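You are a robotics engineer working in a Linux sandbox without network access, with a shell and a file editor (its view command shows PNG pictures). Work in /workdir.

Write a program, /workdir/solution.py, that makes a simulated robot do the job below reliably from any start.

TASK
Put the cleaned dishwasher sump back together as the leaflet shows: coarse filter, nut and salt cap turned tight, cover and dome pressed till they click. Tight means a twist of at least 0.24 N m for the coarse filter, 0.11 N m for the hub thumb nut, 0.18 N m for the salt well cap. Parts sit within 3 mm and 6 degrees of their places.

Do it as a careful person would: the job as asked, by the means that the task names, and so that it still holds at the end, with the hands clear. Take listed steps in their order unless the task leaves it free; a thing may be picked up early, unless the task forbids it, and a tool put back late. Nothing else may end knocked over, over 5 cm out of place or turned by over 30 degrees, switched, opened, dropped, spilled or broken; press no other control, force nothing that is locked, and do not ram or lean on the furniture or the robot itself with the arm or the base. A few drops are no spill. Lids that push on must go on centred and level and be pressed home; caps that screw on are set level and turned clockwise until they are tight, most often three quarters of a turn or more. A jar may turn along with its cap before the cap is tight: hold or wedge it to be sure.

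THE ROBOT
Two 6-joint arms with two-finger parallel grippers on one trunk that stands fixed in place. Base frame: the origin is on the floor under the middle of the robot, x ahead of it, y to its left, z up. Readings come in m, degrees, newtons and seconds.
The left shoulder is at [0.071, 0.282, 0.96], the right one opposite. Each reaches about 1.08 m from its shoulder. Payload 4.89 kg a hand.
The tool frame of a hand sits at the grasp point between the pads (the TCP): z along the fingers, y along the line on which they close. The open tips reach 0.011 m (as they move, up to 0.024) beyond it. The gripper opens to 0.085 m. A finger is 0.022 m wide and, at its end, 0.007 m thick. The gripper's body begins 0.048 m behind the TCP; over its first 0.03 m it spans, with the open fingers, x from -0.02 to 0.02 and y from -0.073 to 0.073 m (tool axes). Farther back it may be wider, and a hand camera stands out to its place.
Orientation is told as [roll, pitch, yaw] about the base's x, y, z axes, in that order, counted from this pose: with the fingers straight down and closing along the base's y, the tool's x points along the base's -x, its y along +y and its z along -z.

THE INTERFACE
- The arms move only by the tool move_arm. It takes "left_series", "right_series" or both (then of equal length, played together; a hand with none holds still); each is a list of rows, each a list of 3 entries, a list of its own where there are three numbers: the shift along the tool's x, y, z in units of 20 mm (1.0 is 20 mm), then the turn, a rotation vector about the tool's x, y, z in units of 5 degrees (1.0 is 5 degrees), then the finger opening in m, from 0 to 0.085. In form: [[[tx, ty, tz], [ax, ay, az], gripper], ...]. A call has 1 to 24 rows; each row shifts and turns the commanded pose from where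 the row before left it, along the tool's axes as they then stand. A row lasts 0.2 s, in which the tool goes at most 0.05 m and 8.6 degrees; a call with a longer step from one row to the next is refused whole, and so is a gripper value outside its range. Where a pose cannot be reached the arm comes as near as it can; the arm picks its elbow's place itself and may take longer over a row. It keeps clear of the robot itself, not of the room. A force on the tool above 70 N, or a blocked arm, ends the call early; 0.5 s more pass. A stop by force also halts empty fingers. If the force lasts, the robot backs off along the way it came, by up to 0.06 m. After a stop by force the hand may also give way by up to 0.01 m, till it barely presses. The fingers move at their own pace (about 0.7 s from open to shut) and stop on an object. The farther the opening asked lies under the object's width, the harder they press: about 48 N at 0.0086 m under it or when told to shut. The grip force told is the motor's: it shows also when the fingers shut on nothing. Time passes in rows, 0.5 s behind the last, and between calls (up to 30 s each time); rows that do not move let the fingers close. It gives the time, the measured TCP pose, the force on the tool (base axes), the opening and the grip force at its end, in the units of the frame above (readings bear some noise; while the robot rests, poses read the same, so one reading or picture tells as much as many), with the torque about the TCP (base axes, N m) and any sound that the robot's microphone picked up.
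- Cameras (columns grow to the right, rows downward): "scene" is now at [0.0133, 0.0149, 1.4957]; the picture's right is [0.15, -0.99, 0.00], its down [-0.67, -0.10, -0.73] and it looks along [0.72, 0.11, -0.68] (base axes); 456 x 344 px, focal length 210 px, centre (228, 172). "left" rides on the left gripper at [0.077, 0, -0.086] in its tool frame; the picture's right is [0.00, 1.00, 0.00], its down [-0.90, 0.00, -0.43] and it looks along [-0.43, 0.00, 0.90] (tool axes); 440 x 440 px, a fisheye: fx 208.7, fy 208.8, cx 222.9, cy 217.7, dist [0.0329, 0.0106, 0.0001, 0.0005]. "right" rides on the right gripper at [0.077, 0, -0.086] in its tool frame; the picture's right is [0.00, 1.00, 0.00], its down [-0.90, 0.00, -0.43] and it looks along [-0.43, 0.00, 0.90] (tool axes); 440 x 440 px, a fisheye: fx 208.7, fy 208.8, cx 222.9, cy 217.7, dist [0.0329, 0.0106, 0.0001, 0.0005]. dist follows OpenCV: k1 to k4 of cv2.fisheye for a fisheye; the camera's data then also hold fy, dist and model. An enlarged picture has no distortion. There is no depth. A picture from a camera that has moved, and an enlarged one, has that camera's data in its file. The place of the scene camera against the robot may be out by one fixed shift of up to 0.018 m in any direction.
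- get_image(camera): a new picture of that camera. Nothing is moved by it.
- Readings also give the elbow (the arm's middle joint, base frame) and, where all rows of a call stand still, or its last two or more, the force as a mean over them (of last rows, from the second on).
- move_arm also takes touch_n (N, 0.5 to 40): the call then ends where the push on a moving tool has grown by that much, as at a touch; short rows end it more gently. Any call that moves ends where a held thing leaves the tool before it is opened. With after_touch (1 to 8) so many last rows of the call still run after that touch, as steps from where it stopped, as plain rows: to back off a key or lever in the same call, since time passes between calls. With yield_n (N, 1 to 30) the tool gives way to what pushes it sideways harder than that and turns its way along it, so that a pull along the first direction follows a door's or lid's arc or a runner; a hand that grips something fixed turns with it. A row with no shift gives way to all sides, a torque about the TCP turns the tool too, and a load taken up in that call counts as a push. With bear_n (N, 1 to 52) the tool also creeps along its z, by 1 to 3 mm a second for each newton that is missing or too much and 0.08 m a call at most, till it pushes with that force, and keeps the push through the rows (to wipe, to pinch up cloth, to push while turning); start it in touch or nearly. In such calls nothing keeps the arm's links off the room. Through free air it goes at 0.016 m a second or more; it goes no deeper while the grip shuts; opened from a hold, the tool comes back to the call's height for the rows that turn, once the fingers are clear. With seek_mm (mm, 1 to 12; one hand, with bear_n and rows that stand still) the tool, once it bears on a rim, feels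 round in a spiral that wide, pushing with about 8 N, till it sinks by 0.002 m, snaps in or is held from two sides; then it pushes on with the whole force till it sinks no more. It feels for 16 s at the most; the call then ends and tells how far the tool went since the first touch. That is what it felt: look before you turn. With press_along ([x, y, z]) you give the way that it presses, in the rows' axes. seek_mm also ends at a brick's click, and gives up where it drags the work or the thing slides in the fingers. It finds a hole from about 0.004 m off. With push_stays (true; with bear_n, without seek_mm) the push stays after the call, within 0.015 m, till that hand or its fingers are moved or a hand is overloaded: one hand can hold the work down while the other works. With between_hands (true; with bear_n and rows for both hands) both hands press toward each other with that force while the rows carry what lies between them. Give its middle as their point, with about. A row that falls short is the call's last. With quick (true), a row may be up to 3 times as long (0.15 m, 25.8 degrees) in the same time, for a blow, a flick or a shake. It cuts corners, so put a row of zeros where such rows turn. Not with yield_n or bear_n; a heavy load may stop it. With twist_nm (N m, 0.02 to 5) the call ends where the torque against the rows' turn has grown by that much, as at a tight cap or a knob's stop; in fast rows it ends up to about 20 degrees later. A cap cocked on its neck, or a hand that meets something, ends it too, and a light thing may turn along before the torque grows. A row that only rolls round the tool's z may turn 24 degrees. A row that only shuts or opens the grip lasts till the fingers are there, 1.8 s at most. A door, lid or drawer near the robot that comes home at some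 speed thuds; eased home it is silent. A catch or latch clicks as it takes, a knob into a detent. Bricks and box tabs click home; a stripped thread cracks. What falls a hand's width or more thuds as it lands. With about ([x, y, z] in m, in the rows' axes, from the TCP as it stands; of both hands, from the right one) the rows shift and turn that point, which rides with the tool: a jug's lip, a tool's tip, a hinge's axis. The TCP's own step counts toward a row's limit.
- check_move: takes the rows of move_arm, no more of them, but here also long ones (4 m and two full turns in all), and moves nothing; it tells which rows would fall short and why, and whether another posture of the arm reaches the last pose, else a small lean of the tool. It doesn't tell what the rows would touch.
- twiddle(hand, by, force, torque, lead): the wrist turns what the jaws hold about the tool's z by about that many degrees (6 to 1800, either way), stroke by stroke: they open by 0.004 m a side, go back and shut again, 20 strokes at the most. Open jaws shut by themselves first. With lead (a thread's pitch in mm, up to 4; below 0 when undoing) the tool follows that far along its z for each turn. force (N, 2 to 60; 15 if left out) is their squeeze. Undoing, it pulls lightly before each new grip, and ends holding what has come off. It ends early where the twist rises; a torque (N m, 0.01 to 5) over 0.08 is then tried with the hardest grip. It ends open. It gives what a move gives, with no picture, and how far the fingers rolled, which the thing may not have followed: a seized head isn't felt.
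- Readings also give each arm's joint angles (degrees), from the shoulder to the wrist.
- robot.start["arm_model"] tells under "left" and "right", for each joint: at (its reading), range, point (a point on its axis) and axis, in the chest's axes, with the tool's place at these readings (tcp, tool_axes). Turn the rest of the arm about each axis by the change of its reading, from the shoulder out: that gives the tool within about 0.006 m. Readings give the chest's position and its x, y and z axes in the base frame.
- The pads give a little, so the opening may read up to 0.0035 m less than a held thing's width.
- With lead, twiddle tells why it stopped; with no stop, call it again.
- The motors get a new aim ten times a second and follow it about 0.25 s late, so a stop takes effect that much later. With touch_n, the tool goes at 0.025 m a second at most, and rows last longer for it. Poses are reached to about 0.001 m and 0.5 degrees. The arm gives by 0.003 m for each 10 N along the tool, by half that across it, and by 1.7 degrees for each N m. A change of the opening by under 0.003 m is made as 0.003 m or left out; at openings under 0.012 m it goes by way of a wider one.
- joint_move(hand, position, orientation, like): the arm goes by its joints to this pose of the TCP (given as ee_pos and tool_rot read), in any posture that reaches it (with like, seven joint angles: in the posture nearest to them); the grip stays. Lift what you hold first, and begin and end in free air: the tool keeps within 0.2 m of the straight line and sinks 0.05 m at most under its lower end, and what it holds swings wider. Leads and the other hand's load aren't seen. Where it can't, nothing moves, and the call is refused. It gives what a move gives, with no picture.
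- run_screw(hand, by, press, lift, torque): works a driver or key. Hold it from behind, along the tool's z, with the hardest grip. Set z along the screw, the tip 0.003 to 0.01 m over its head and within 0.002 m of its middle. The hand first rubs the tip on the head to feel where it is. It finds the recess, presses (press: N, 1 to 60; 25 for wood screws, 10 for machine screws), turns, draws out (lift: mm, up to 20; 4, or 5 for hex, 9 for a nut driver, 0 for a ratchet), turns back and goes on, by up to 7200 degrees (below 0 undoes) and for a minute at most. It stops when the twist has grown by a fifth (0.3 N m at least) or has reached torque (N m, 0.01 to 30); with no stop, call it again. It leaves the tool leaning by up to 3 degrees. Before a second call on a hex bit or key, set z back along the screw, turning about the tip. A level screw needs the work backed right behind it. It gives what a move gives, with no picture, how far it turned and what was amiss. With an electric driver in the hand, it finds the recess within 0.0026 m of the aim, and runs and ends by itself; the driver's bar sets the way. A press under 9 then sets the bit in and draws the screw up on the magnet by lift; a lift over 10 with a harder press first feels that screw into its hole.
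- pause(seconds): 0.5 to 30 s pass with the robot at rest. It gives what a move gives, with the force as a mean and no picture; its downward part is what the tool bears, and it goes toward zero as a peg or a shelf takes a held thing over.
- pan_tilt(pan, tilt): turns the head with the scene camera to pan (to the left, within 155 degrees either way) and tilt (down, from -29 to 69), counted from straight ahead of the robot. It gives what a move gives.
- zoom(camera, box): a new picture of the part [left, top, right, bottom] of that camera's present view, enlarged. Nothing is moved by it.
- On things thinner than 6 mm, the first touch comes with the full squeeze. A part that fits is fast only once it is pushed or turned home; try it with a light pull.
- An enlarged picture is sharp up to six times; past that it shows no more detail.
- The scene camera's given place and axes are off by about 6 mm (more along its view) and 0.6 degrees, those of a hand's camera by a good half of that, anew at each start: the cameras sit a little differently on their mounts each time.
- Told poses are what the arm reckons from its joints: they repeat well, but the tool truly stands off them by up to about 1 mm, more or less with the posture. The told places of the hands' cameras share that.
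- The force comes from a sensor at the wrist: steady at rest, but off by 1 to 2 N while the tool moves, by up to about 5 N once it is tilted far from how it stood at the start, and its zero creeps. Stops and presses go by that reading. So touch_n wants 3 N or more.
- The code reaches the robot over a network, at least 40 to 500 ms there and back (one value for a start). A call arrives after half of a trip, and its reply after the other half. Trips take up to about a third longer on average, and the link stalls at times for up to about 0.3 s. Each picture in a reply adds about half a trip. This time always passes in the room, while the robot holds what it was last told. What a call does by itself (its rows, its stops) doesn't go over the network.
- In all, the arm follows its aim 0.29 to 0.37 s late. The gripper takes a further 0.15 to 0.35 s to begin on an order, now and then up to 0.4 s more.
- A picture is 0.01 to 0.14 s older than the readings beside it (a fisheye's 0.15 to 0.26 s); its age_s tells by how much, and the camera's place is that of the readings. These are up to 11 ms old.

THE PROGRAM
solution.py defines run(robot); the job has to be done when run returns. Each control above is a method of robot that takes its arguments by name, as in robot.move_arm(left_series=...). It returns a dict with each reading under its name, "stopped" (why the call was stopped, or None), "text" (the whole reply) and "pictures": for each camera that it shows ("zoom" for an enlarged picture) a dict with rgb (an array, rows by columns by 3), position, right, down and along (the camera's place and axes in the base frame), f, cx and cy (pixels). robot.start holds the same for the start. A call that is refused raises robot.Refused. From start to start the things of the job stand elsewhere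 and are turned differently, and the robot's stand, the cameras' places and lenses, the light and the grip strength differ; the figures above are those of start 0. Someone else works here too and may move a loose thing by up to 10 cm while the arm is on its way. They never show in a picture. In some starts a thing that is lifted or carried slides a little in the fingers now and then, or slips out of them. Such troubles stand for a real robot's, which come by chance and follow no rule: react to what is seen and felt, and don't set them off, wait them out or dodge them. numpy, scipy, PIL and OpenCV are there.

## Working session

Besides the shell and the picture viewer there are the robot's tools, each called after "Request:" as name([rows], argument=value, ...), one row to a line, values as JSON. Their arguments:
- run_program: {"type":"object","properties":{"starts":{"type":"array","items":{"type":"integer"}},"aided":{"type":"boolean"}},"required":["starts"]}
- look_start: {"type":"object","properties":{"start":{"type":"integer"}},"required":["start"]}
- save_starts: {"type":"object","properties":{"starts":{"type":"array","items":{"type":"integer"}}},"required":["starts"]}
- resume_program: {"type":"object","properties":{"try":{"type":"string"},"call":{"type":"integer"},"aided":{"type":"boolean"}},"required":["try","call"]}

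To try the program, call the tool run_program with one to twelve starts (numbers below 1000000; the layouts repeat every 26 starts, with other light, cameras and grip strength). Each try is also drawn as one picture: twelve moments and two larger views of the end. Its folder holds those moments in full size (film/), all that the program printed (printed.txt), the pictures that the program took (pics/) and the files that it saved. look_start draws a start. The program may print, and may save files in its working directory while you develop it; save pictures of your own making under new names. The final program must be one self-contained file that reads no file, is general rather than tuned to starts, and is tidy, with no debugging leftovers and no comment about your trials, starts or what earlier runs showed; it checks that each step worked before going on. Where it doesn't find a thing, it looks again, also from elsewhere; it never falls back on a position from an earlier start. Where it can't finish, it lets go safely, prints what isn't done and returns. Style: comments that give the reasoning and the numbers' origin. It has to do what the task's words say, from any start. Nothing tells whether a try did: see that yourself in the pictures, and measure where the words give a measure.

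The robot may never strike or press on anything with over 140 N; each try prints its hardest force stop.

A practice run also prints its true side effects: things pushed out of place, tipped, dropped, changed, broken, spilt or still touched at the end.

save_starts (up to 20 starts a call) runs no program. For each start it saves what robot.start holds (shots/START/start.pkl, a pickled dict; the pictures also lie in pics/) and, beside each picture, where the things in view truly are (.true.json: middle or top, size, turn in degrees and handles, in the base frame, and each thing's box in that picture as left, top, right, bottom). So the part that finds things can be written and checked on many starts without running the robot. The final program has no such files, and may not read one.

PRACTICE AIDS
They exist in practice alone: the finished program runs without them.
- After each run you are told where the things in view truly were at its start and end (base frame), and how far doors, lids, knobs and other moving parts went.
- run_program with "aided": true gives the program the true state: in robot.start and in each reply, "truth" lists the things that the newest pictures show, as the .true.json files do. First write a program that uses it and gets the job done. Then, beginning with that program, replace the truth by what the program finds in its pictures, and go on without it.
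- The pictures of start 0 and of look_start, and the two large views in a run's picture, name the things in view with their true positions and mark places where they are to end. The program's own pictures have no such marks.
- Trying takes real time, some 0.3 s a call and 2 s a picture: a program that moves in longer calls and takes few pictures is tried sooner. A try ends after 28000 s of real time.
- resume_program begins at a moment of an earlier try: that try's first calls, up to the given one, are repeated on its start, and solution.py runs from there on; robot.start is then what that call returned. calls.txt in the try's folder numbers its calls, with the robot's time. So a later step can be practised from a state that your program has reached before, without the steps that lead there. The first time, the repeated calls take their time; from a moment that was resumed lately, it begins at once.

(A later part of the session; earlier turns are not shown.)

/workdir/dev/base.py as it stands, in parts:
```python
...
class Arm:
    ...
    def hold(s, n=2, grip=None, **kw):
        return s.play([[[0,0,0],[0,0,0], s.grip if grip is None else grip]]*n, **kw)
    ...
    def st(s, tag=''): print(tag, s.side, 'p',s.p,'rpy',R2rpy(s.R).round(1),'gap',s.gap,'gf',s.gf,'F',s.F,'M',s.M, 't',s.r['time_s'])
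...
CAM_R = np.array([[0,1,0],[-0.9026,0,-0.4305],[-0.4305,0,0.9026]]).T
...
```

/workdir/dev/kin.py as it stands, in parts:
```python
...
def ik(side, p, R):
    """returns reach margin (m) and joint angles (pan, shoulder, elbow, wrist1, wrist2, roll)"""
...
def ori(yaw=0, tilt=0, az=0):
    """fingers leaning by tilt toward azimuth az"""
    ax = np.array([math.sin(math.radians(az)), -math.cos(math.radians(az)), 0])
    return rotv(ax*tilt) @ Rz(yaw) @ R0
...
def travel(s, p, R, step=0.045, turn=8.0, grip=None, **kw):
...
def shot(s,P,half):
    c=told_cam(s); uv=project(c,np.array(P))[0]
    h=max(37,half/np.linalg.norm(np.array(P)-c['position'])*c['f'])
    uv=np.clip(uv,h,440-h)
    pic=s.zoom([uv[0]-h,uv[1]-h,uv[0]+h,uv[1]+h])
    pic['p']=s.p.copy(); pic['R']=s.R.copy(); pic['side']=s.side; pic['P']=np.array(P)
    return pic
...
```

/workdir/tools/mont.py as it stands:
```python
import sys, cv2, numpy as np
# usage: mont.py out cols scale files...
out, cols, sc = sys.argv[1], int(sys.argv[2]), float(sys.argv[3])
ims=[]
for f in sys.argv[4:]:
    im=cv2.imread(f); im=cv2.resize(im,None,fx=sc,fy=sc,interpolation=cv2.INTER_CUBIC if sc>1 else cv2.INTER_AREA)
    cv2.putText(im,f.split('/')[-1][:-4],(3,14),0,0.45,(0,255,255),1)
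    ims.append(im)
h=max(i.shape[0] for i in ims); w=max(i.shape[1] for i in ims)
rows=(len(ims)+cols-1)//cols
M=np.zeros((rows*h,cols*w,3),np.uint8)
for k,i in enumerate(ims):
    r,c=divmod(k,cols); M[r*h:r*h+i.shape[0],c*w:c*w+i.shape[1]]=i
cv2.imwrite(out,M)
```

View /workdir/view/a.png

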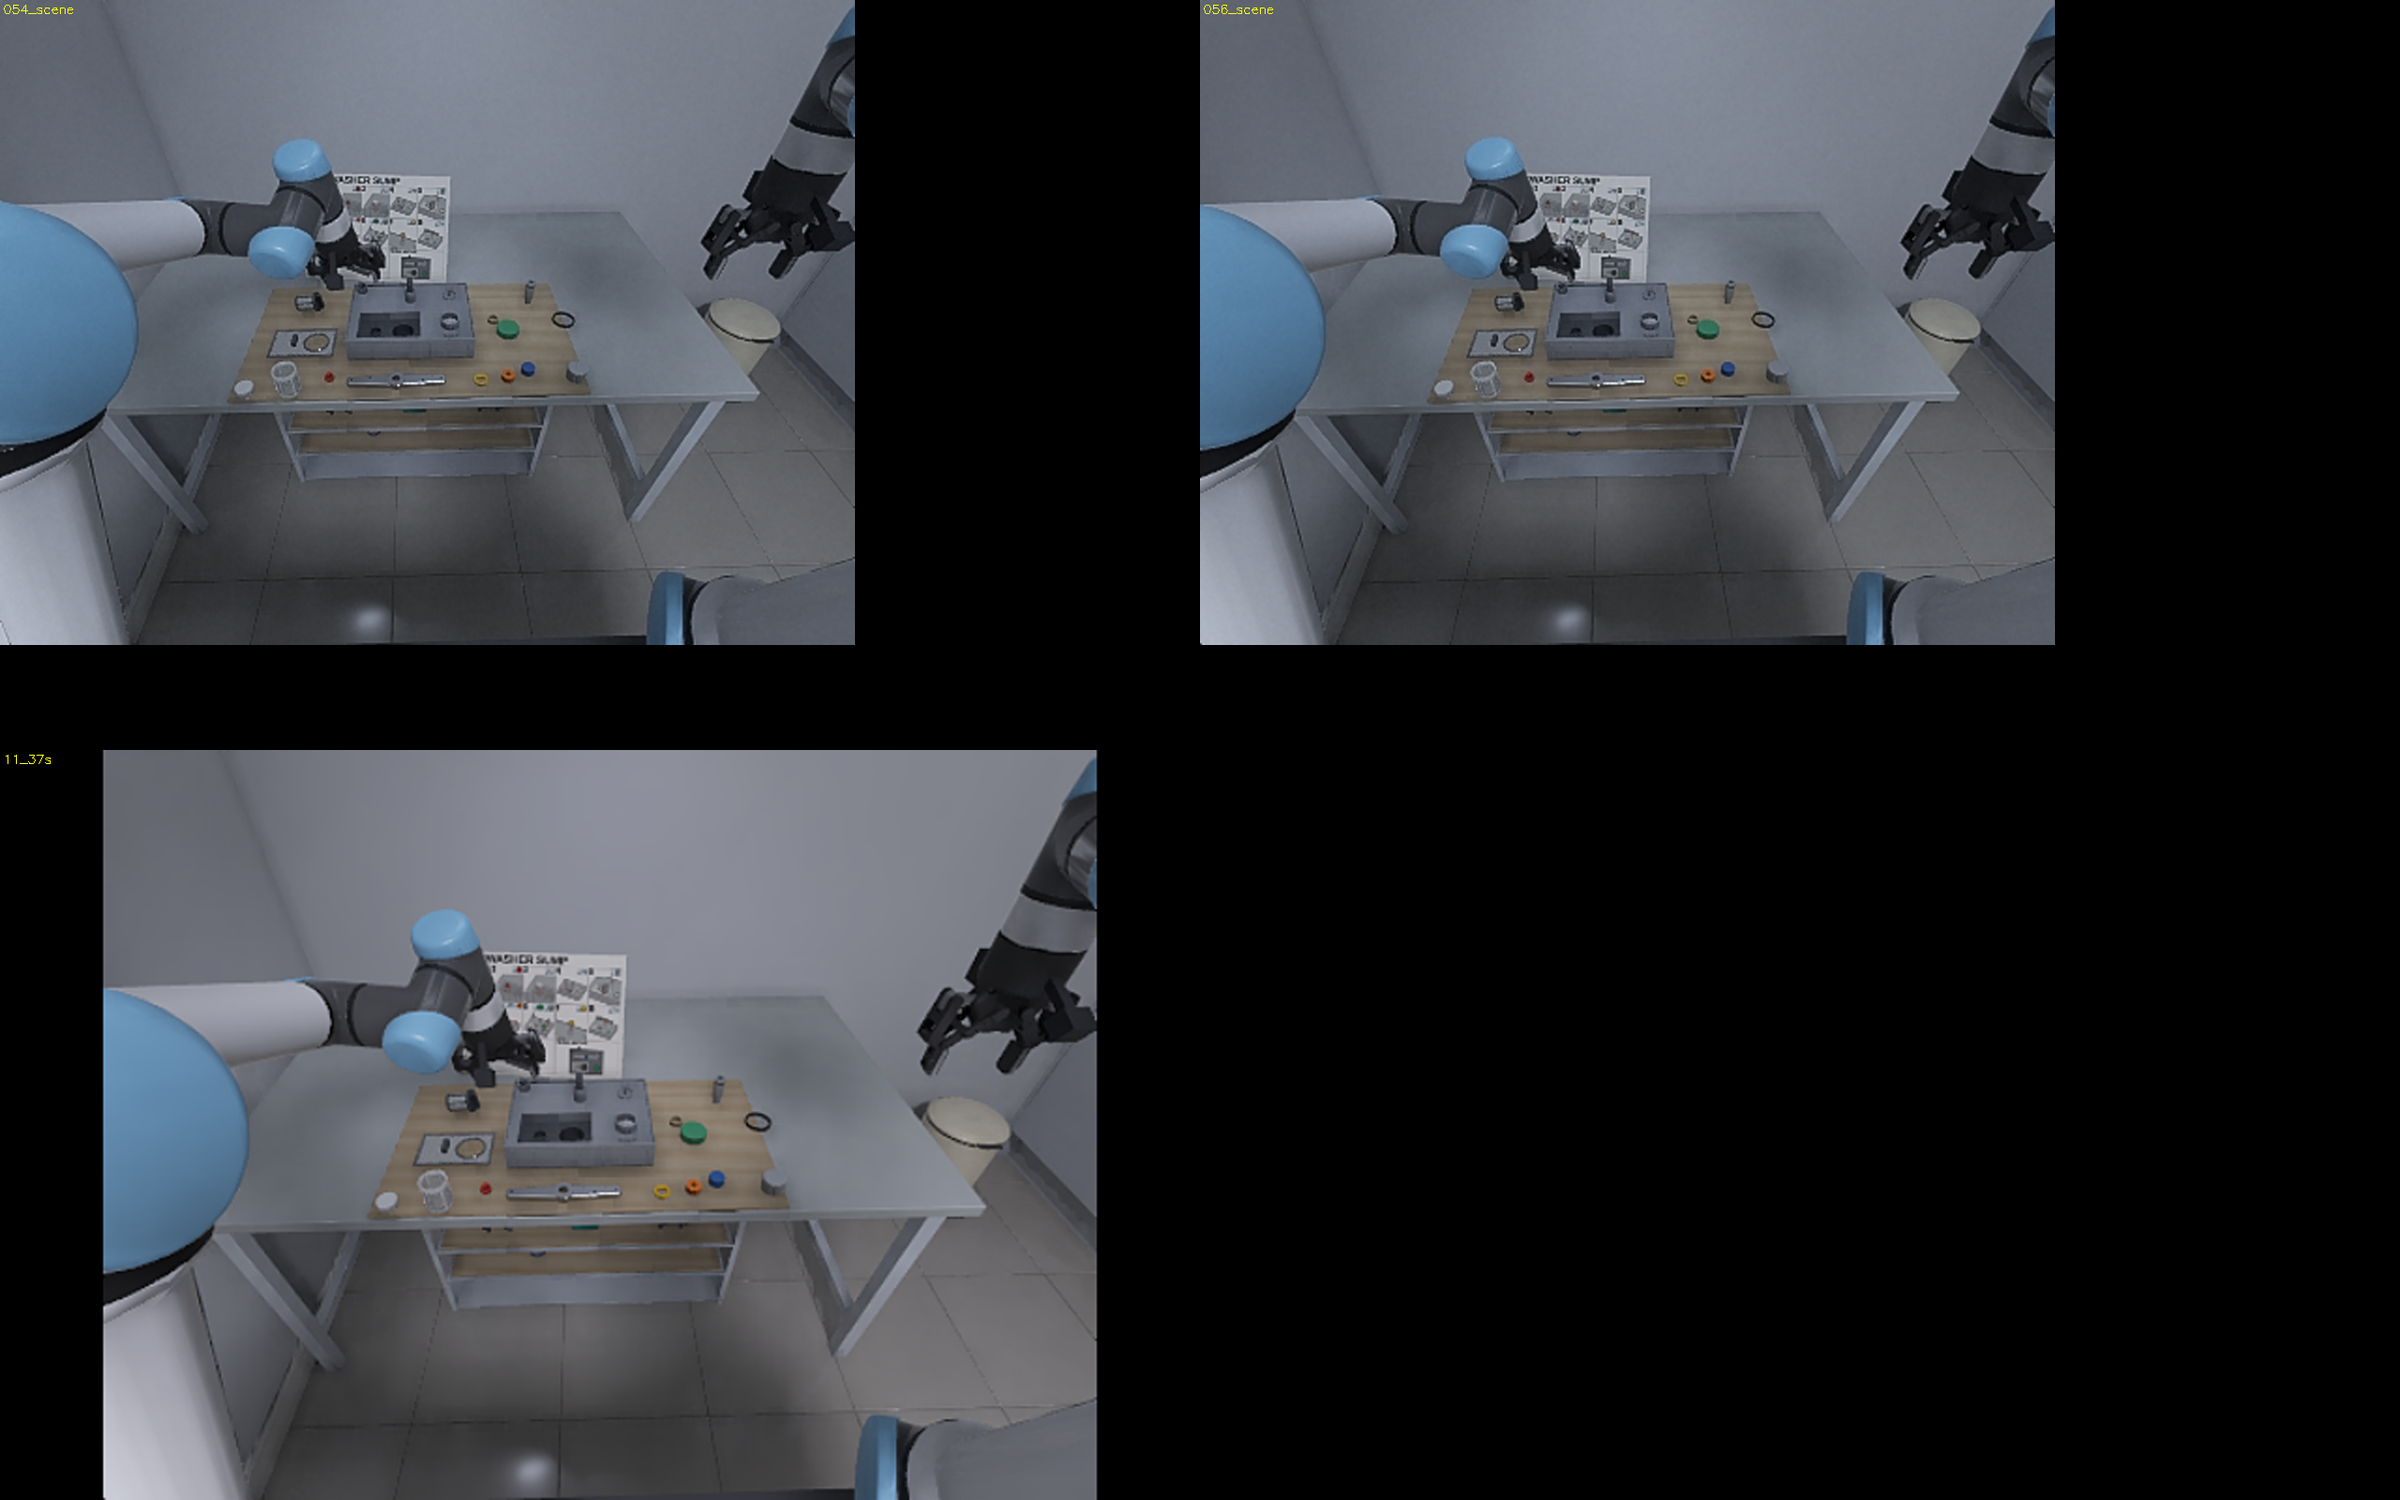

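```bash
cd /workdir; cat > dev/e3.py <<'EOF'
def run(robot):
    for pan,tilt in ((45,0),(80,0),(60,-25),(120,0),(-60,0),(0,-25)):
        robot.pan_tilt(pan=pan,tilt=tilt)
        robot.get_image(camera='scene')
EOF
cat dev/base.py dev/kin.py dev/e3.py > solution.py
```

```text
(no output)
```

Request:
resume_program(try="runs/005_start3", call=47)

```text
start 3: the program ran to its end; ended at 48 s after 12 calls; force stops 0; side effects: none; picture: runs/007_start3/film.png
truly, at the start (base frame, m): sump pan middle [0.847, 0.03, 0.812], turned -90.0 degrees; check valve middle [0.671, 0.215, 0.759], turned -67.0 degrees; sump sieve middle [0.785, 0.295, 0.761], turned -90.0 degrees; fine filter middle [0.642, 0.299, 0.782], turned 105.0 degrees; bearing ring middle [0.655, -0.129, 0.753], turned 5.0 degrees; short spray arm middle [0.655, 0.062, 0.757], turned -90.0 degrees; float middle [0.661, -0.191, 0.757], turned 87.0 degrees; salt seal middle [0.855, -0.369, 0.753], turned 100.0 degrees; feed pipe middle [0.935, -0.291, 0.784], turned -7.0 degrees; pump cover middle [0.641, 0.397, 0.757], turned -93.0 degrees; coarse filter middle [0.924, 0.3, 0.773], turned 88.0 degrees; hub thumb nut middle [0.68, -0.24, 0.758], turned -90.0 degrees; float dome middle [0.663, -0.347, 0.763], turned 11.0 degrees; salt well cap middle [0.816, -0.216, 0.758], turned -50.0 degrees
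truly, at the end (base frame, m): sump pan middle [0.847, 0.03, 0.812], turned -90.0 degrees; check valve middle [0.671, 0.215, 0.759], turned -67.0 degrees; sump sieve middle [0.785, 0.295, 0.761], turned -90.0 degrees; fine filter middle [0.642, 0.299, 0.782], turned 105.0 degrees; bearing ring middle [0.655, -0.129, 0.753], turned 5.0 degrees; short spray arm middle [0.655, 0.062, 0.757], turned -90.0 degrees; float middle [0.661, -0.191, 0.757], turned 87.0 degrees; salt seal middle [0.855, -0.369, 0.753], turned 100.0 degrees; feed pipe middle [0.935, -0.291, 0.784], turned -7.0 degrees; pump cover middle [0.641, 0.397, 0.757], turned -93.0 degrees; coarse filter middle [0.924, 0.3, 0.773], turned 88.0 degrees; hub thumb nut middle [0.68, -0.24, 0.758], turned -90.0 degrees; float dome middle [0.663, -0.347, 0.763], turned 11.0 degrees; salt well cap middle [0.816, -0.216, 0.758], turned -50.0 degrees; sump board middle [0.82, 0.03, 0.75], turned -90.0 degrees
```

```bash
cd /workdir; P=runs/007_start3/pics; ls $P; python3 tools/mont.py view/a.png 3 1.3 $P/*scene.png
```

```text
056_scene.json
056_scene.png
058_scene.json
058_scene.png
060_scene.json
060_scene.png
062_scene.json
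062_scene.png
064_scene.json
064_scene.png
066_scene.json
066_scene.png
```

View /workdir/view/a.png

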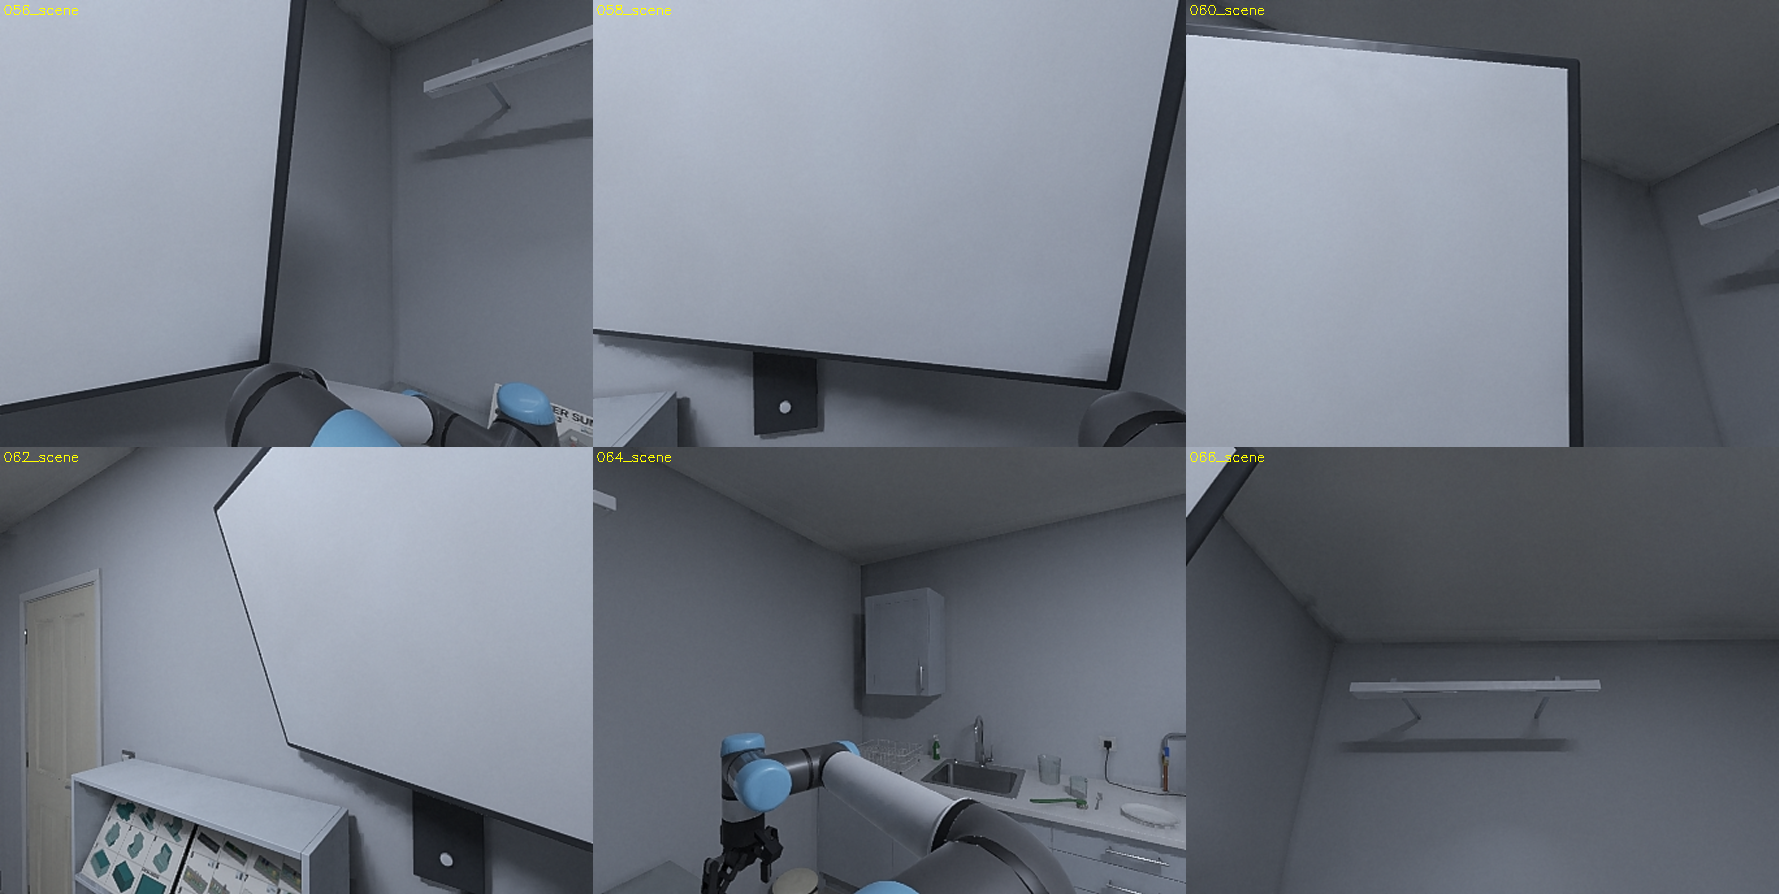

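```bash
cd /workdir; cat > /tmp/t.py <<'EOF'
import json,numpy as np
np.set_printoptions(precision=3,suppress=True)
def ray(f,u,v,off=(0,0,0)):
    c=json.load(open(f)); d=np.array(c['along'])+np.array(c['right'])*(u-c['cx'])/c['f']+np.array(c['down'])*(v-c['cy'])/c['f']
    return np.array(c['position'])+off,d/np.linalg.norm(d)
def tri(rs):
    A=sum(np.eye(3)-np.outer(d,d) for o,d in rs); b=sum((np.eye(3)-np.outer(d,d))@o for o,d in rs)
    X=np.linalg.solve(A,b); return X,[round(float(np.linalg.norm(np.cross(X-o,d))),4) for o,d in rs]
P='runs/007_start3/pics/'
s8='shots/8/pics/000_scene.json'; s6='shots/6/pics/000_scene.json'
bf=[ray(P+'056_scene.json',269/1.3,364/1.3),ray(P+'058_scene.json',(1118-593)/1.3,389/1.3),ray(s8,(999-912)/2,305/2)]
print('bottom front',tri(bf))
tf=[ray(P+'060_scene.json',(1578-1186)/1.3,60/1.3),ray(s8,(1034-912)/2,102/2),ray(s6,133/2,110/2,(0,0.05,0))]
print('top front',tri(tf))
print(ray(P+'062_scene.json',289/1.3,(745-447)/1.3),ray(P+'062_scene.json',215/1.3,(510-447)/1.3))
for f in('056','058','060','062'): print(json.load(open(P+f+'_scene.json')))
EOF
python3 /tmp/t.py
```

```text
bottom front (array([0.283, 0.428, 1.361]), [0.0052, 0.0099, 0.0151])
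top front (array([0.185, 0.23 , 1.961]), [0.0044, 0.0085, 0.0116])
(array([-0.143,  0.099,  1.58 ]), array([-0.504,  0.828, -0.244])) (array([-0.143,  0.099,  1.58 ]), array([-0.63 ,  0.625,  0.461]))
{'position': [-0.0055, 0.0805, 1.5799], 'right': [0.7072, -0.707, 0.0], 'down': [-0.0004, -0.0004, -1.0], 'along': [0.707, 0.7072, -0.0006], 'f': 228.7, 'cx': 228.0, 'cy': 172.0, 'age_s': 0.021}
{'position': [-0.0661, 0.1121, 1.5799], 'right': [0.9846, -0.1747, 0.0], 'down': [-0.0001, -0.0006, -1.0], 'along': [0.1747, 0.9846, -0.0006], 'f': 228.7, 'cx': 228.0, 'cy': 172.0, 'age_s': 0.041}
{'position': [-0.0395, 0.0802, 1.6256], 'right': [0.8655, -0.501, 0.0], 'down': [0.2111, 0.3647, -0.9069], 'along': [0.4543, 0.7849, 0.4214], 'f': 228.7, 'cx': 228.0, 'cy': 172.0, 'age_s': 0.04}
{'position': [-0.1428, 0.0987, 1.5799], 'right': [0.8668, 0.4987, 0.0], 'down': [0.0006, -0.001, -1.0], 'along': [-0.4987, 0.8668, -0.0012], 'f': 228.7, 'cx': 228.0, 'cy': 172.0, 'age_s': 0.027}
```

```bash
cd /workdir; cat > dev/e3.py <<'EOF'
def run(robot):
    L, Rr = Arm(robot,'left'), Arm(robot,'right')
    try:
        for pan,tilt in ((45,10),(85,10),(120,10)):
            robot.pan_tilt(pan=pan,tilt=tilt)
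            robot.get_image(camera='scene')
    except robot.Refused as e: print(e)
    # right camera looks at the left elbow
    for p,R in (([0.62,-0.05,1.2],ori(-90+20,80,110)),([0.55,-0.1,1.4],ori(-90+20,70,110))):
        print(ik('right',np.array(p),R))
        Rr.travel(p,R); Rr.hold(3); Rr.st(); robot.get_image(camera='right')
        Rr.shot([0.2,0.42,1.36],0.3)
EOF
cat dev/base.py dev/kin.py dev/e3.py > solution.py; python3 - <<'EOF'
exec(open('/workdir/dev/base.py').read()); exec(open('/workdir/dev/kin.py').read())
for y in(-70,110):
  for p,R in (([0.62,-0.15,1.2],ori(y,70,120)),([0.55,-0.15,1.35],ori(y,60,120))):
    print(ik('right',np.array(p),R),R@CAM_R[:,2])
EOF
sed -i 's/(\[0.62,-0.05,1.2\],ori(-90+20,80,110)),(\[0.55,-0.1,1.4\],ori(-90+20,70,110))/([0.62,-0.15,1.2],ori(110,70,120)),([0.5,-0.15,1.3],ori(110,65,120))/' dev/e3.py; cat dev/base.py dev/kin.py dev/e3.py > solution.py
```

```text
(0.082755089520955, -5.215551507374614, 52.06801133255864, 35.85321277842634) [-0.4163  0.5716 -0.7071]
(0.04080572095536206, -4.412626648467119, 36.40059531982873, 46.12520080248936) [-0.3496  0.456  -0.8185]
(0.082755089520955, -5.215551507374614, 52.06801133255864, -144.14678722157365) [-0.4318  0.8975  0.0897]
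(0.04080572095536206, -4.412626648467127, 36.40059531982873, -133.87479919751064) [-0.4321  0.8979 -0.0841]
```

Request:
run_program(starts=[2,6,9], aided=true)

```text
start 2: the program ran to its end; ended at 17 s after 14 calls; force stops 0; side effects: none; picture: runs/008_start2/film.png
truly, at the start (base frame, m): sump pan middle [0.897, -0.07, 0.812], turned -90.0 degrees; check valve middle [0.785, 0.302, 0.759], turned -153.0 degrees; sump sieve middle [0.835, 0.195, 0.761], turned -90.0 degrees; fine filter middle [0.744, 0.176, 0.782], turned -169.0 degrees; bearing ring middle [0.68, -0.452, 0.753], turned 143.0 degrees; short spray arm middle [0.72, -0.07, 0.757], turned -90.0 degrees; float middle [0.969, -0.261, 0.757], turned -136.0 degrees; salt seal middle [0.82, -0.31, 0.753], turned -90.0 degrees; feed pipe middle [1.01, -0.322, 0.784], turned -150.0 degrees; pump cover middle [0.681, 0.296, 0.757], turned 119.0 degrees; coarse filter middle [0.971, 0.21, 0.773], turned 15.0 degrees; hub thumb nut middle [0.699, -0.219, 0.758], turned 30.0 degrees; float dome middle [0.742, -0.379, 0.763], turned -177.0 degrees; salt well cap middle [0.936, -0.39, 0.758], turned -163.0 degrees
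truly, at the end (base frame, m): sump pan middle [0.897, -0.07, 0.812], turned -90.0 degrees; check valve middle [0.785, 0.302, 0.759], turned -153.0 degrees; sump sieve middle [0.835, 0.195, 0.761], turned -90.0 degrees; fine filter middle [0.744, 0.176, 0.782], turned -169.0 degrees; bearing ring middle [0.68, -0.452, 0.753], turned 143.0 degrees; short spray arm middle [0.72, -0.07, 0.757], turned -90.0 degrees; salt seal middle [0.82, -0.31, 0.753], turned -90.0 degrees; pump cover middle [0.681, 0.296, 0.757], turned 119.0 degrees; hub thumb nut middle [0.699, -0.219, 0.758], turned 30.0 degrees; float dome middle [0.742, -0.379, 0.763], turned -177.0 degrees; salt well cap middle [0.936, -0.39, 0.758], turned -163.0 degrees
(0.082755089520955, -5.215551507374614, 52.06801133255864, -144.14678722157365)
 right p [ 0.6201 -0.15    1.1999] rpy [ 25.7 -67.5  92.4] gap 0.0853 gf 0.1 F [-0.2  1.3 -0.3] M [-0.02  0.03 -0.02] t 12.6
(0.11134922991935459, -5.672972490143595, 60.58324567490585, -139.51376843605644)
 right p [ 0.4997 -0.1504  1.3002] rpy [ 20.4 -63.5  97.5] gap 0.0853 gf 0.1 F [ 0.1  1.8 -0.4] M [-0.03  0.08  0.06] t 16.3

start 6: the program ran to its end; ended at 11 s after 9 calls; force stops 0; side effects: none; picture: runs/008_start6/film.png
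truly, at the start (base frame, m): sump pan middle [0.847, -0.02, 0.812], turned -90.0 degrees; check valve middle [0.633, 0.353, 0.759], turned -154.0 degrees; sump sieve middle [0.818, 0.358, 0.761], turned 101.0 degrees; fine filter middle [0.68, 0.25, 0.782], turned -90.0 degrees; bearing ring middle [0.68, -0.22, 0.753], turned -90.0 degrees; short spray arm middle [0.67, -0.02, 0.757], turned -90.0 degrees; float middle [0.795, -0.427, 0.754], turned -77.0 degrees; salt seal middle [0.686, -0.34, 0.753], turned -2.0 degrees; feed pipe middle [0.822, -0.337, 0.784], turned 82.0 degrees; pump cover middle [0.831, 0.215, 0.757], turned -104.0 degrees; coarse filter middle [0.947, 0.257, 0.773], turned -118.0 degrees; hub thumb nut middle [0.873, -0.407, 0.758], turned -134.0 degrees; float dome middle [0.728, -0.43, 0.761], turned 119.0 degrees; salt well cap middle [0.909, -0.329, 0.758], turned 35.0 degrees; sump board middle [0.82, -0.02, 0.75], turned -90.0 degrees
truly, at the end (base frame, m): sump pan middle [0.847, -0.02, 0.812], turned -90.0 degrees; check valve middle [0.633, 0.353, 0.759], turned -154.0 degrees; sump sieve middle [0.818, 0.358, 0.761], turned 101.0 degrees; fine filter middle [0.68, 0.25, 0.782], turned -90.0 degrees; bearing ring middle [0.68, -0.22, 0.753], turned -90.0 degrees; short spray arm middle [0.67, -0.02, 0.757], turned -90.0 degrees; float middle [0.795, -0.427, 0.754], turned -77.0 degrees; salt seal middle [0.686, -0.34, 0.753], turned -2.0 degrees; feed pipe middle [0.822, -0.337, 0.784], turned 82.0 degrees; pump cover middle [0.831, 0.215, 0.757], turned -104.0 degrees; coarse filter middle [0.947, 0.257, 0.773], turned -118.0 degrees; hub thumb nut middle [0.873, -0.407, 0.758], turned -134.0 degrees; float dome middle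 [0.728, -0.43, 0.761], turned 119.0 degrees; salt well cap middle [0.909, -0.329, 0.758], turned 35.0 degrees
no such method
(0.082755089520955, -5.215551507374614, 52.06801133255864, -144.14678722157365)
 right p [ 0.6196 -0.1504  1.2002] rpy [ 25.1 -67.7  93.1] gap 0.085 gf 0.2 F [-1.4 -1.6 -2. ] M [ 0.39  0.05 -0.3 ] t 6.8
(0.11134922991935459, -5.672972490143595, 60.58324567490585, -139.51376843605644)
 right p [ 0.5008 -0.1502  1.2996] rpy [ 20.5 -63.1  97.3] gap 0.085 gf 0.0 F [-1.7 -1.2 -1.7] M [ 0.34  0.02 -0.31] t 10.2

start 9: the program ran to its end; ended at 14 s after 14 calls; force stops 0; side effects: none; picture: runs/008_start9/film.png
truly, at the start (base frame, m): sump pan middle [0.897, 0.13, 0.812], turned -90.0 degrees; check valve middle [0.906, 0.339, 0.759], turned -162.0 degrees; sump sieve middle [0.874, 0.498, 0.761], turned 40.0 degrees; fine filter middle [0.793, 0.367, 0.782], turned -172.0 degrees; bearing ring middle [0.691, -0.019, 0.753], turned -47.0 degrees; short spray arm middle [0.72, 0.13, 0.757], turned -90.0 degrees; float middle [0.679, -0.153, 0.757], turned 103.0 degrees; salt seal middle [0.814, -0.1, 0.753], turned -55.0 degrees; feed pipe middle [1.013, -0.087, 0.784], turned -29.0 degrees; pump cover middle [0.718, 0.503, 0.757], turned -118.0 degrees; coarse filter middle [0.708, 0.425, 0.773], turned -51.0 degrees; hub thumb nut middle [0.728, -0.102, 0.758], turned 73.0 degrees; float dome middle [0.982, -0.192, 0.763], turned -1.0 degrees; salt well cap middle [0.91, -0.222, 0.758], turned -14.0 degrees
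truly, at the end (base frame, m): sump pan middle [0.897, 0.13, 0.812], turned -90.0 degrees; check valve middle [0.906, 0.339, 0.759], turned -162.0 degrees; sump sieve middle [0.874, 0.498, 0.761], turned 40.0 degrees; fine filter middle [0.793, 0.367, 0.782], turned -172.0 degrees; bearing ring middle [0.691, -0.019, 0.753], turned -47.0 degrees; short spray arm middle [0.72, 0.13, 0.757], turned -90.0 degrees; float middle [0.679, -0.153, 0.757], turned 103.0 degrees; salt seal middle [0.814, -0.1, 0.753], turned -55.0 degrees; pump cover middle [0.718, 0.503, 0.757], turned -118.0 degrees; coarse filter middle [0.708, 0.425, 0.773], turned -51.0 degrees; hub thumb nut middle [0.728, -0.102, 0.758], turned 73.0 degrees; float dome middle [0.982, -0.192, 0.763], turned -1.0 degrees; salt well cap middle [0.91, -0.222, 0.758], turned -14.0 degrees
(0.082755089520955, -5.215551507374614, 52.06801133255864, -144.14678722157365)
 right p [ 0.6198 -0.1494  1.2   ] rpy [ 25.7 -67.6  92.6] gap 0.0851 gf 0.1 F [ 3.2 -2.6 -0.5] M [0.2  0.19 0.16] t 11.2
(0.11134922991935459, -5.672972490143595, 60.58324567490585, -139.51376843605644)
 right p [ 0.4999 -0.1495  1.2997] rpy [ 20.6 -63.3  97. ] gap 0.0851 gf 0.2 F [ 3.  -2.5 -0.4] M [0.22 0.21 0.14] t 14.1
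```

```bash
cd /workdir; ls runs/008_start2/pics/*.png runs/008_start6/pics/*.png; python3 tools/mont.py view/a.png 4 1.1 $(ls runs/008_start2/pics/*.png | tail -7) shots/2/pics/000_left.png $(ls runs/008_start6/pics/*.png | tail -4) $(ls runs/008_start9/pics/*.png | tail -7 | sed -n '1p;2p;4p;6p')
```

```text
runs/008_start2/pics/000_left.png
runs/008_start2/pics/000_right.png
runs/008_start2/pics/000_scene.png
runs/008_start2/pics/002_scene.png
runs/008_start2/pics/004_scene.png
runs/008_start2/pics/006_scene.png
runs/008_start2/pics/010_right.png
runs/008_start2/pics/011_zoom.png
runs/008_start2/pics/015_right.png
runs/008_start2/pics/016_zoom.png
runs/008_start6/pics/000_left.png
runs/008_start6/pics/000_right.png
runs/008_start6/pics/000_scene.png
runs/008_start6/pics/004_right.png
runs/008_start6/pics/005_zoom.png
runs/008_start6/pics/008_right.png
runs/008_start6/pics/009_zoom.png
```

View /workdir/view/a.png

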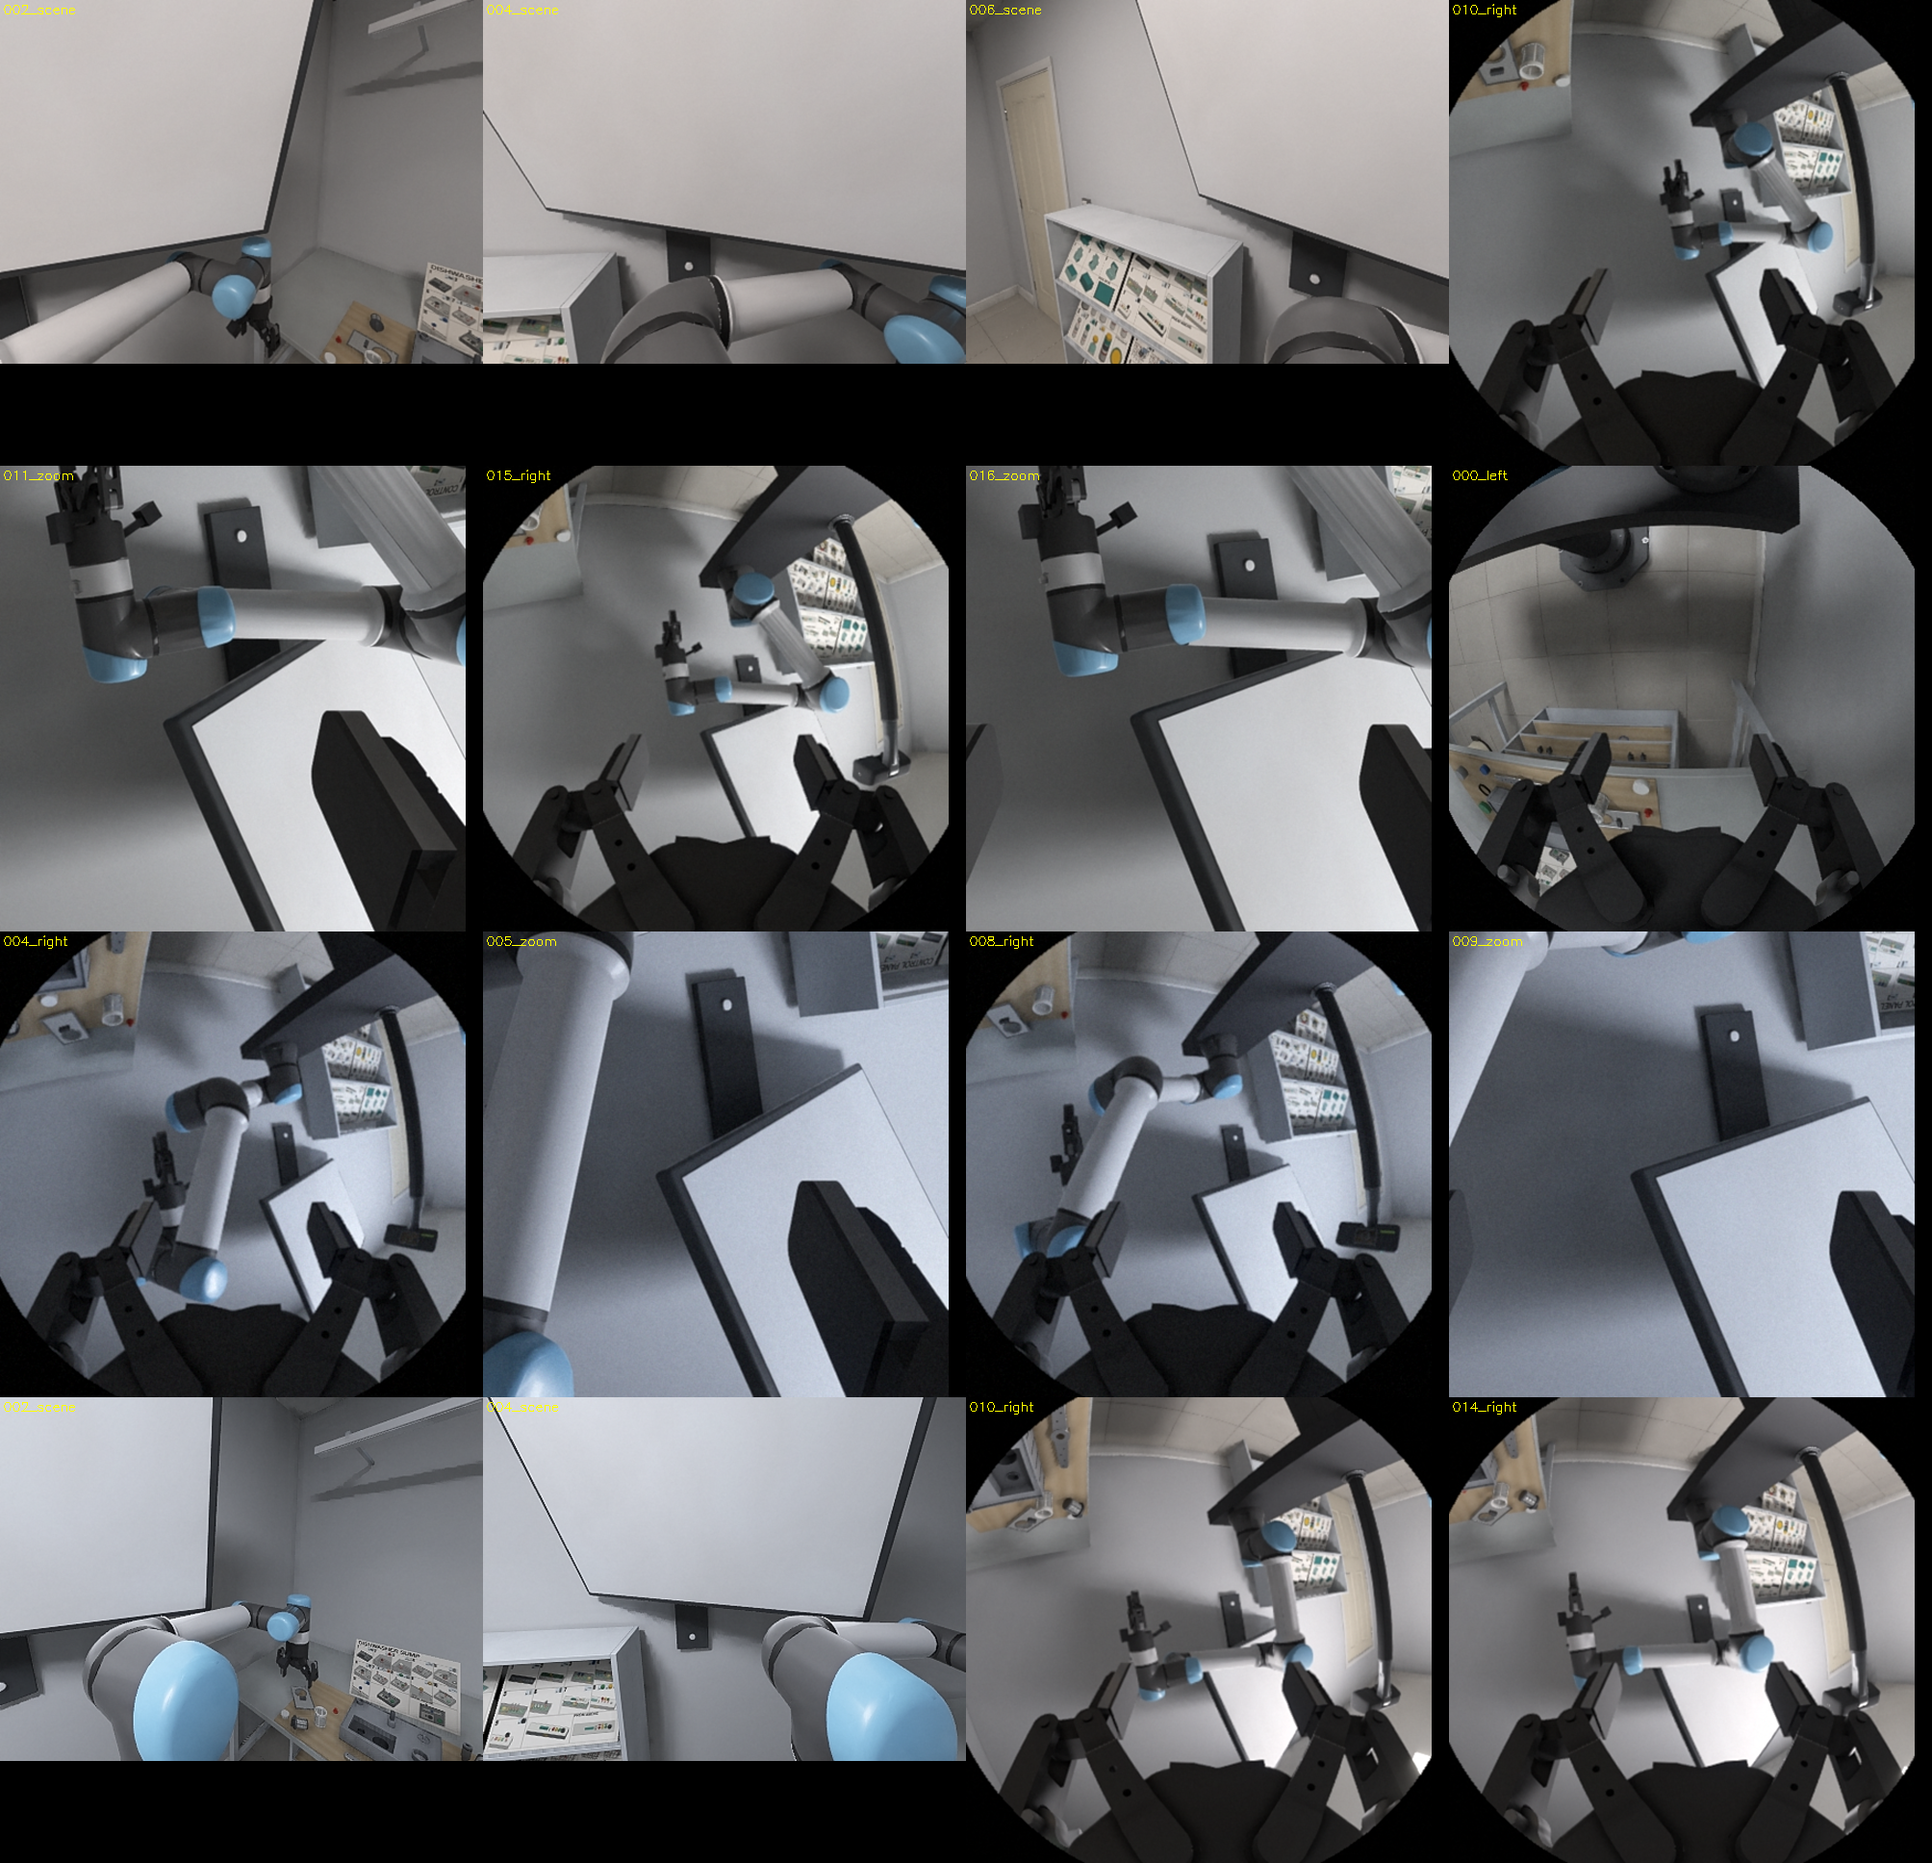

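```bash
cd /workdir; cat > /tmp/c.py <<'EOF'
import cv2,numpy as np
items=[('runs/008_start2/pics/002_scene.png',252,218),('runs/008_start2/pics/004_scene.png',60,197),('runs/008_start2/pics/006_scene.png',220,184),('runs/008_start2/pics/011_zoom.png',162,243),('runs/008_start2/pics/016_zoom.png',162,238),
('runs/008_start6/pics/005_zoom.png',172,230),('runs/008_start6/pics/005_zoom.png',352,127),('runs/008_start6/pics/009_zoom.png',178,230),('runs/008_start6/pics/009_zoom.png',397,158),('runs/008_start9/pics/002_scene.png',200,200),('runs/008_start9/pics/004_scene.png',101,186),('runs/008_start9/pics/004_scene.png',364,207)]
T=[]
for f,u,v in items:
    im=cv2.imread(f)[v-20:v+20,u-20:u+20]; im=cv2.resize(im,None,fx=10,fy=10,interpolation=cv2.INTER_CUBIC)
    im=np.clip((im/255.)**0.6*255,0,255).astype(np.uint8)
    for k in range(0,400,50):
        cv2.line(im,(k,0),(k,8),(0,255,255)); cv2.line(im,(0,k),(8,k),(0,255,255))
    cv2.putText(im,f'{u-20},{v-20}',(20,30),0,0.7,(0,255,255),2); T.append(im)
cv2.imwrite('view/a.png',np.vstack([np.hstack(T[i:i+4]) for i in range(0,12,4)]))
EOF
python3 /tmp/c.py
```

```text
(no output)
```

View /workdir/view/a.png

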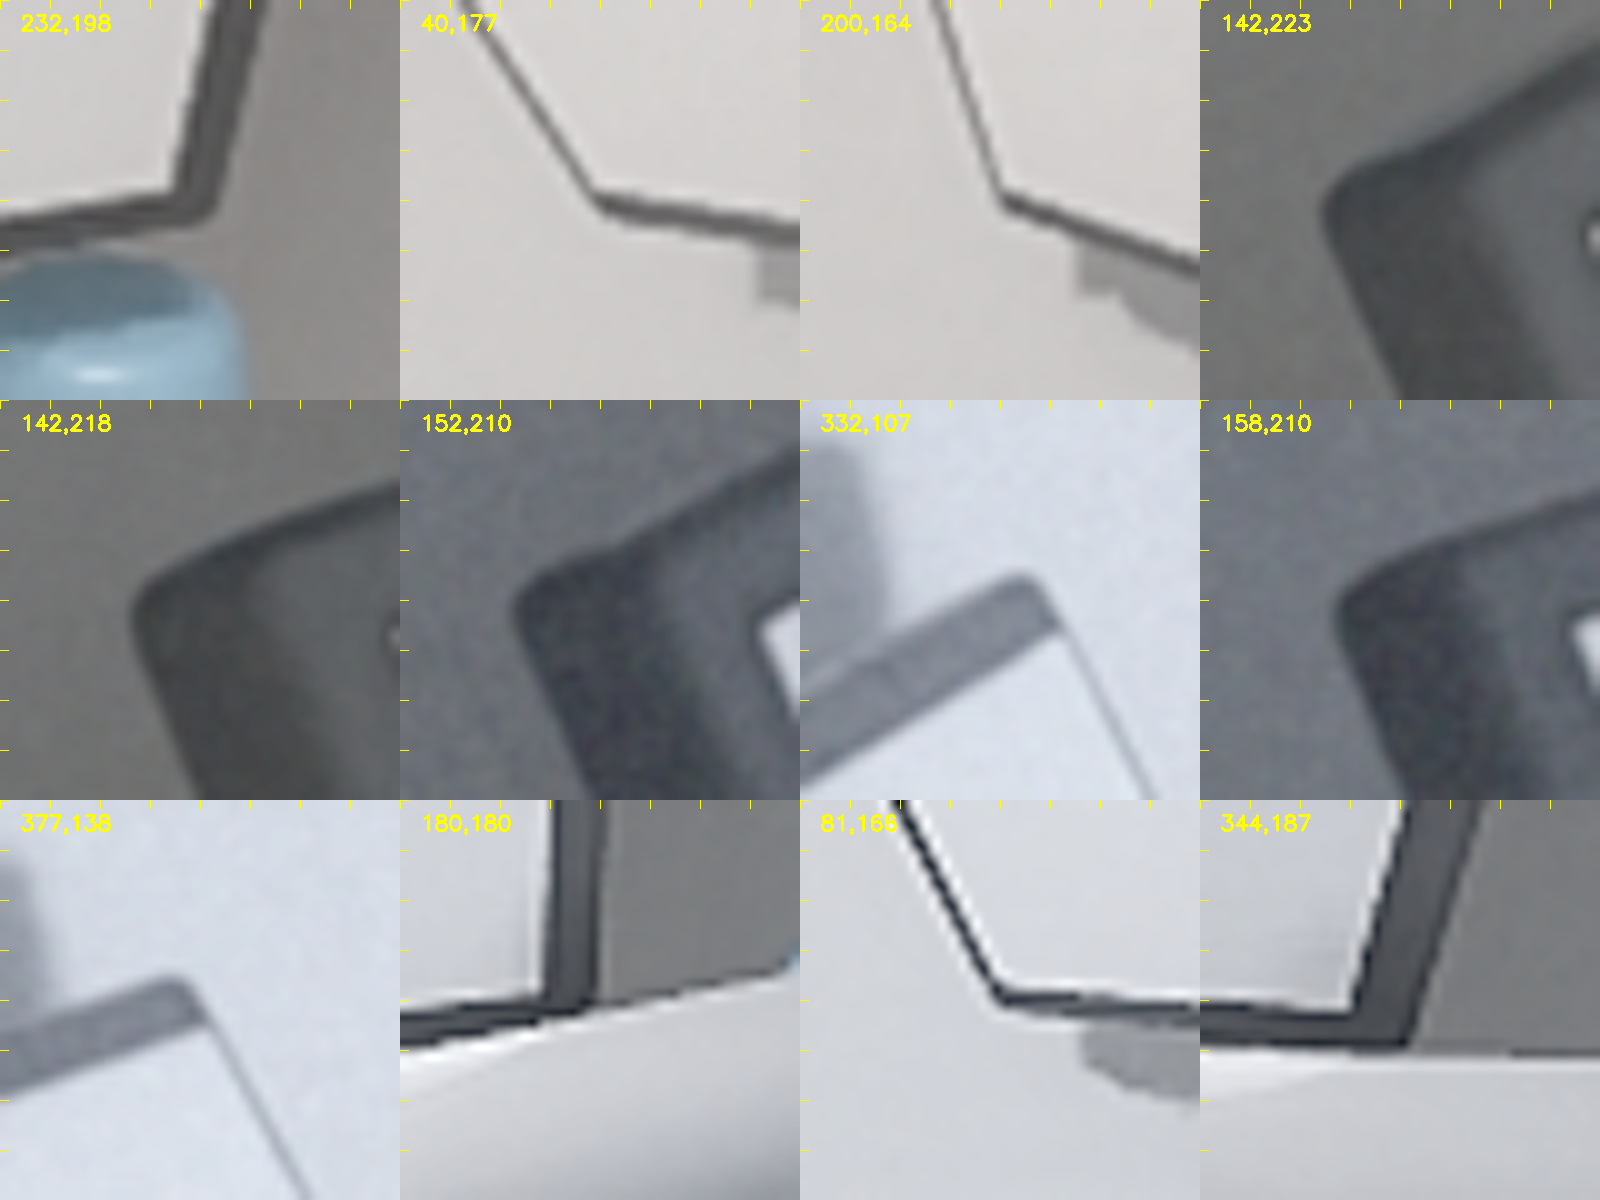

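```bash
cd /workdir; cat >> /tmp/t.py <<'EOF'
print('---- white corner, in board frame')
B={2:(-.87,.07,0),6:(-.82,.02,0),9:(-.87,-.13,0),3:(-.82,-.03,0)}
def r(s,n,u,v): return ray(f'runs/008_start{s}/pics/{n}.json',u,v,B[s])
print(tri([r(2,'002_scene',249.2,217),r(2,'011_zoom',180,244.5),r(2,'016_zoom',180.5,241),r(6,'005_zoom',188,232.5),r(6,'009_zoom',195,232.5),r(9,'002_scene',194.5,199.8),r(9,'004_scene',359,208.2)]))
print('outer back corner',tri([r(2,'011_zoom',153.5,243),r(2,'016_zoom',154.5,238.5),r(6,'005_zoom',162.5,229.5),r(6,'009_zoom',170.5,230.5)]))
print('rear',tri([r(2,'004_scene',60,196.3),r(2,'006_scene',220.5,182.8),r(6,'005_zoom',358,130),r(6,'009_zoom',397.5,160),r(9,'004_scene',101.5,184.6)]))
EOF
python3 /tmp/t.py | tail -4
```

```text
---- white corner, in board frame
(array([-0.567,  0.404,  1.383]), [0.0106, 0.0064, 0.0049, 0.0016, 0.003, 0.0019, 0.0076])
outer back corner (array([-0.54 ,  0.425,  1.374]), [0.0042, 0.0035, 0.0033, 0.0044])
rear (array([-1.399,  0.778,  1.385]), [0.0039, 0.0059, 0.0018, 0.0019, 0.009])
```

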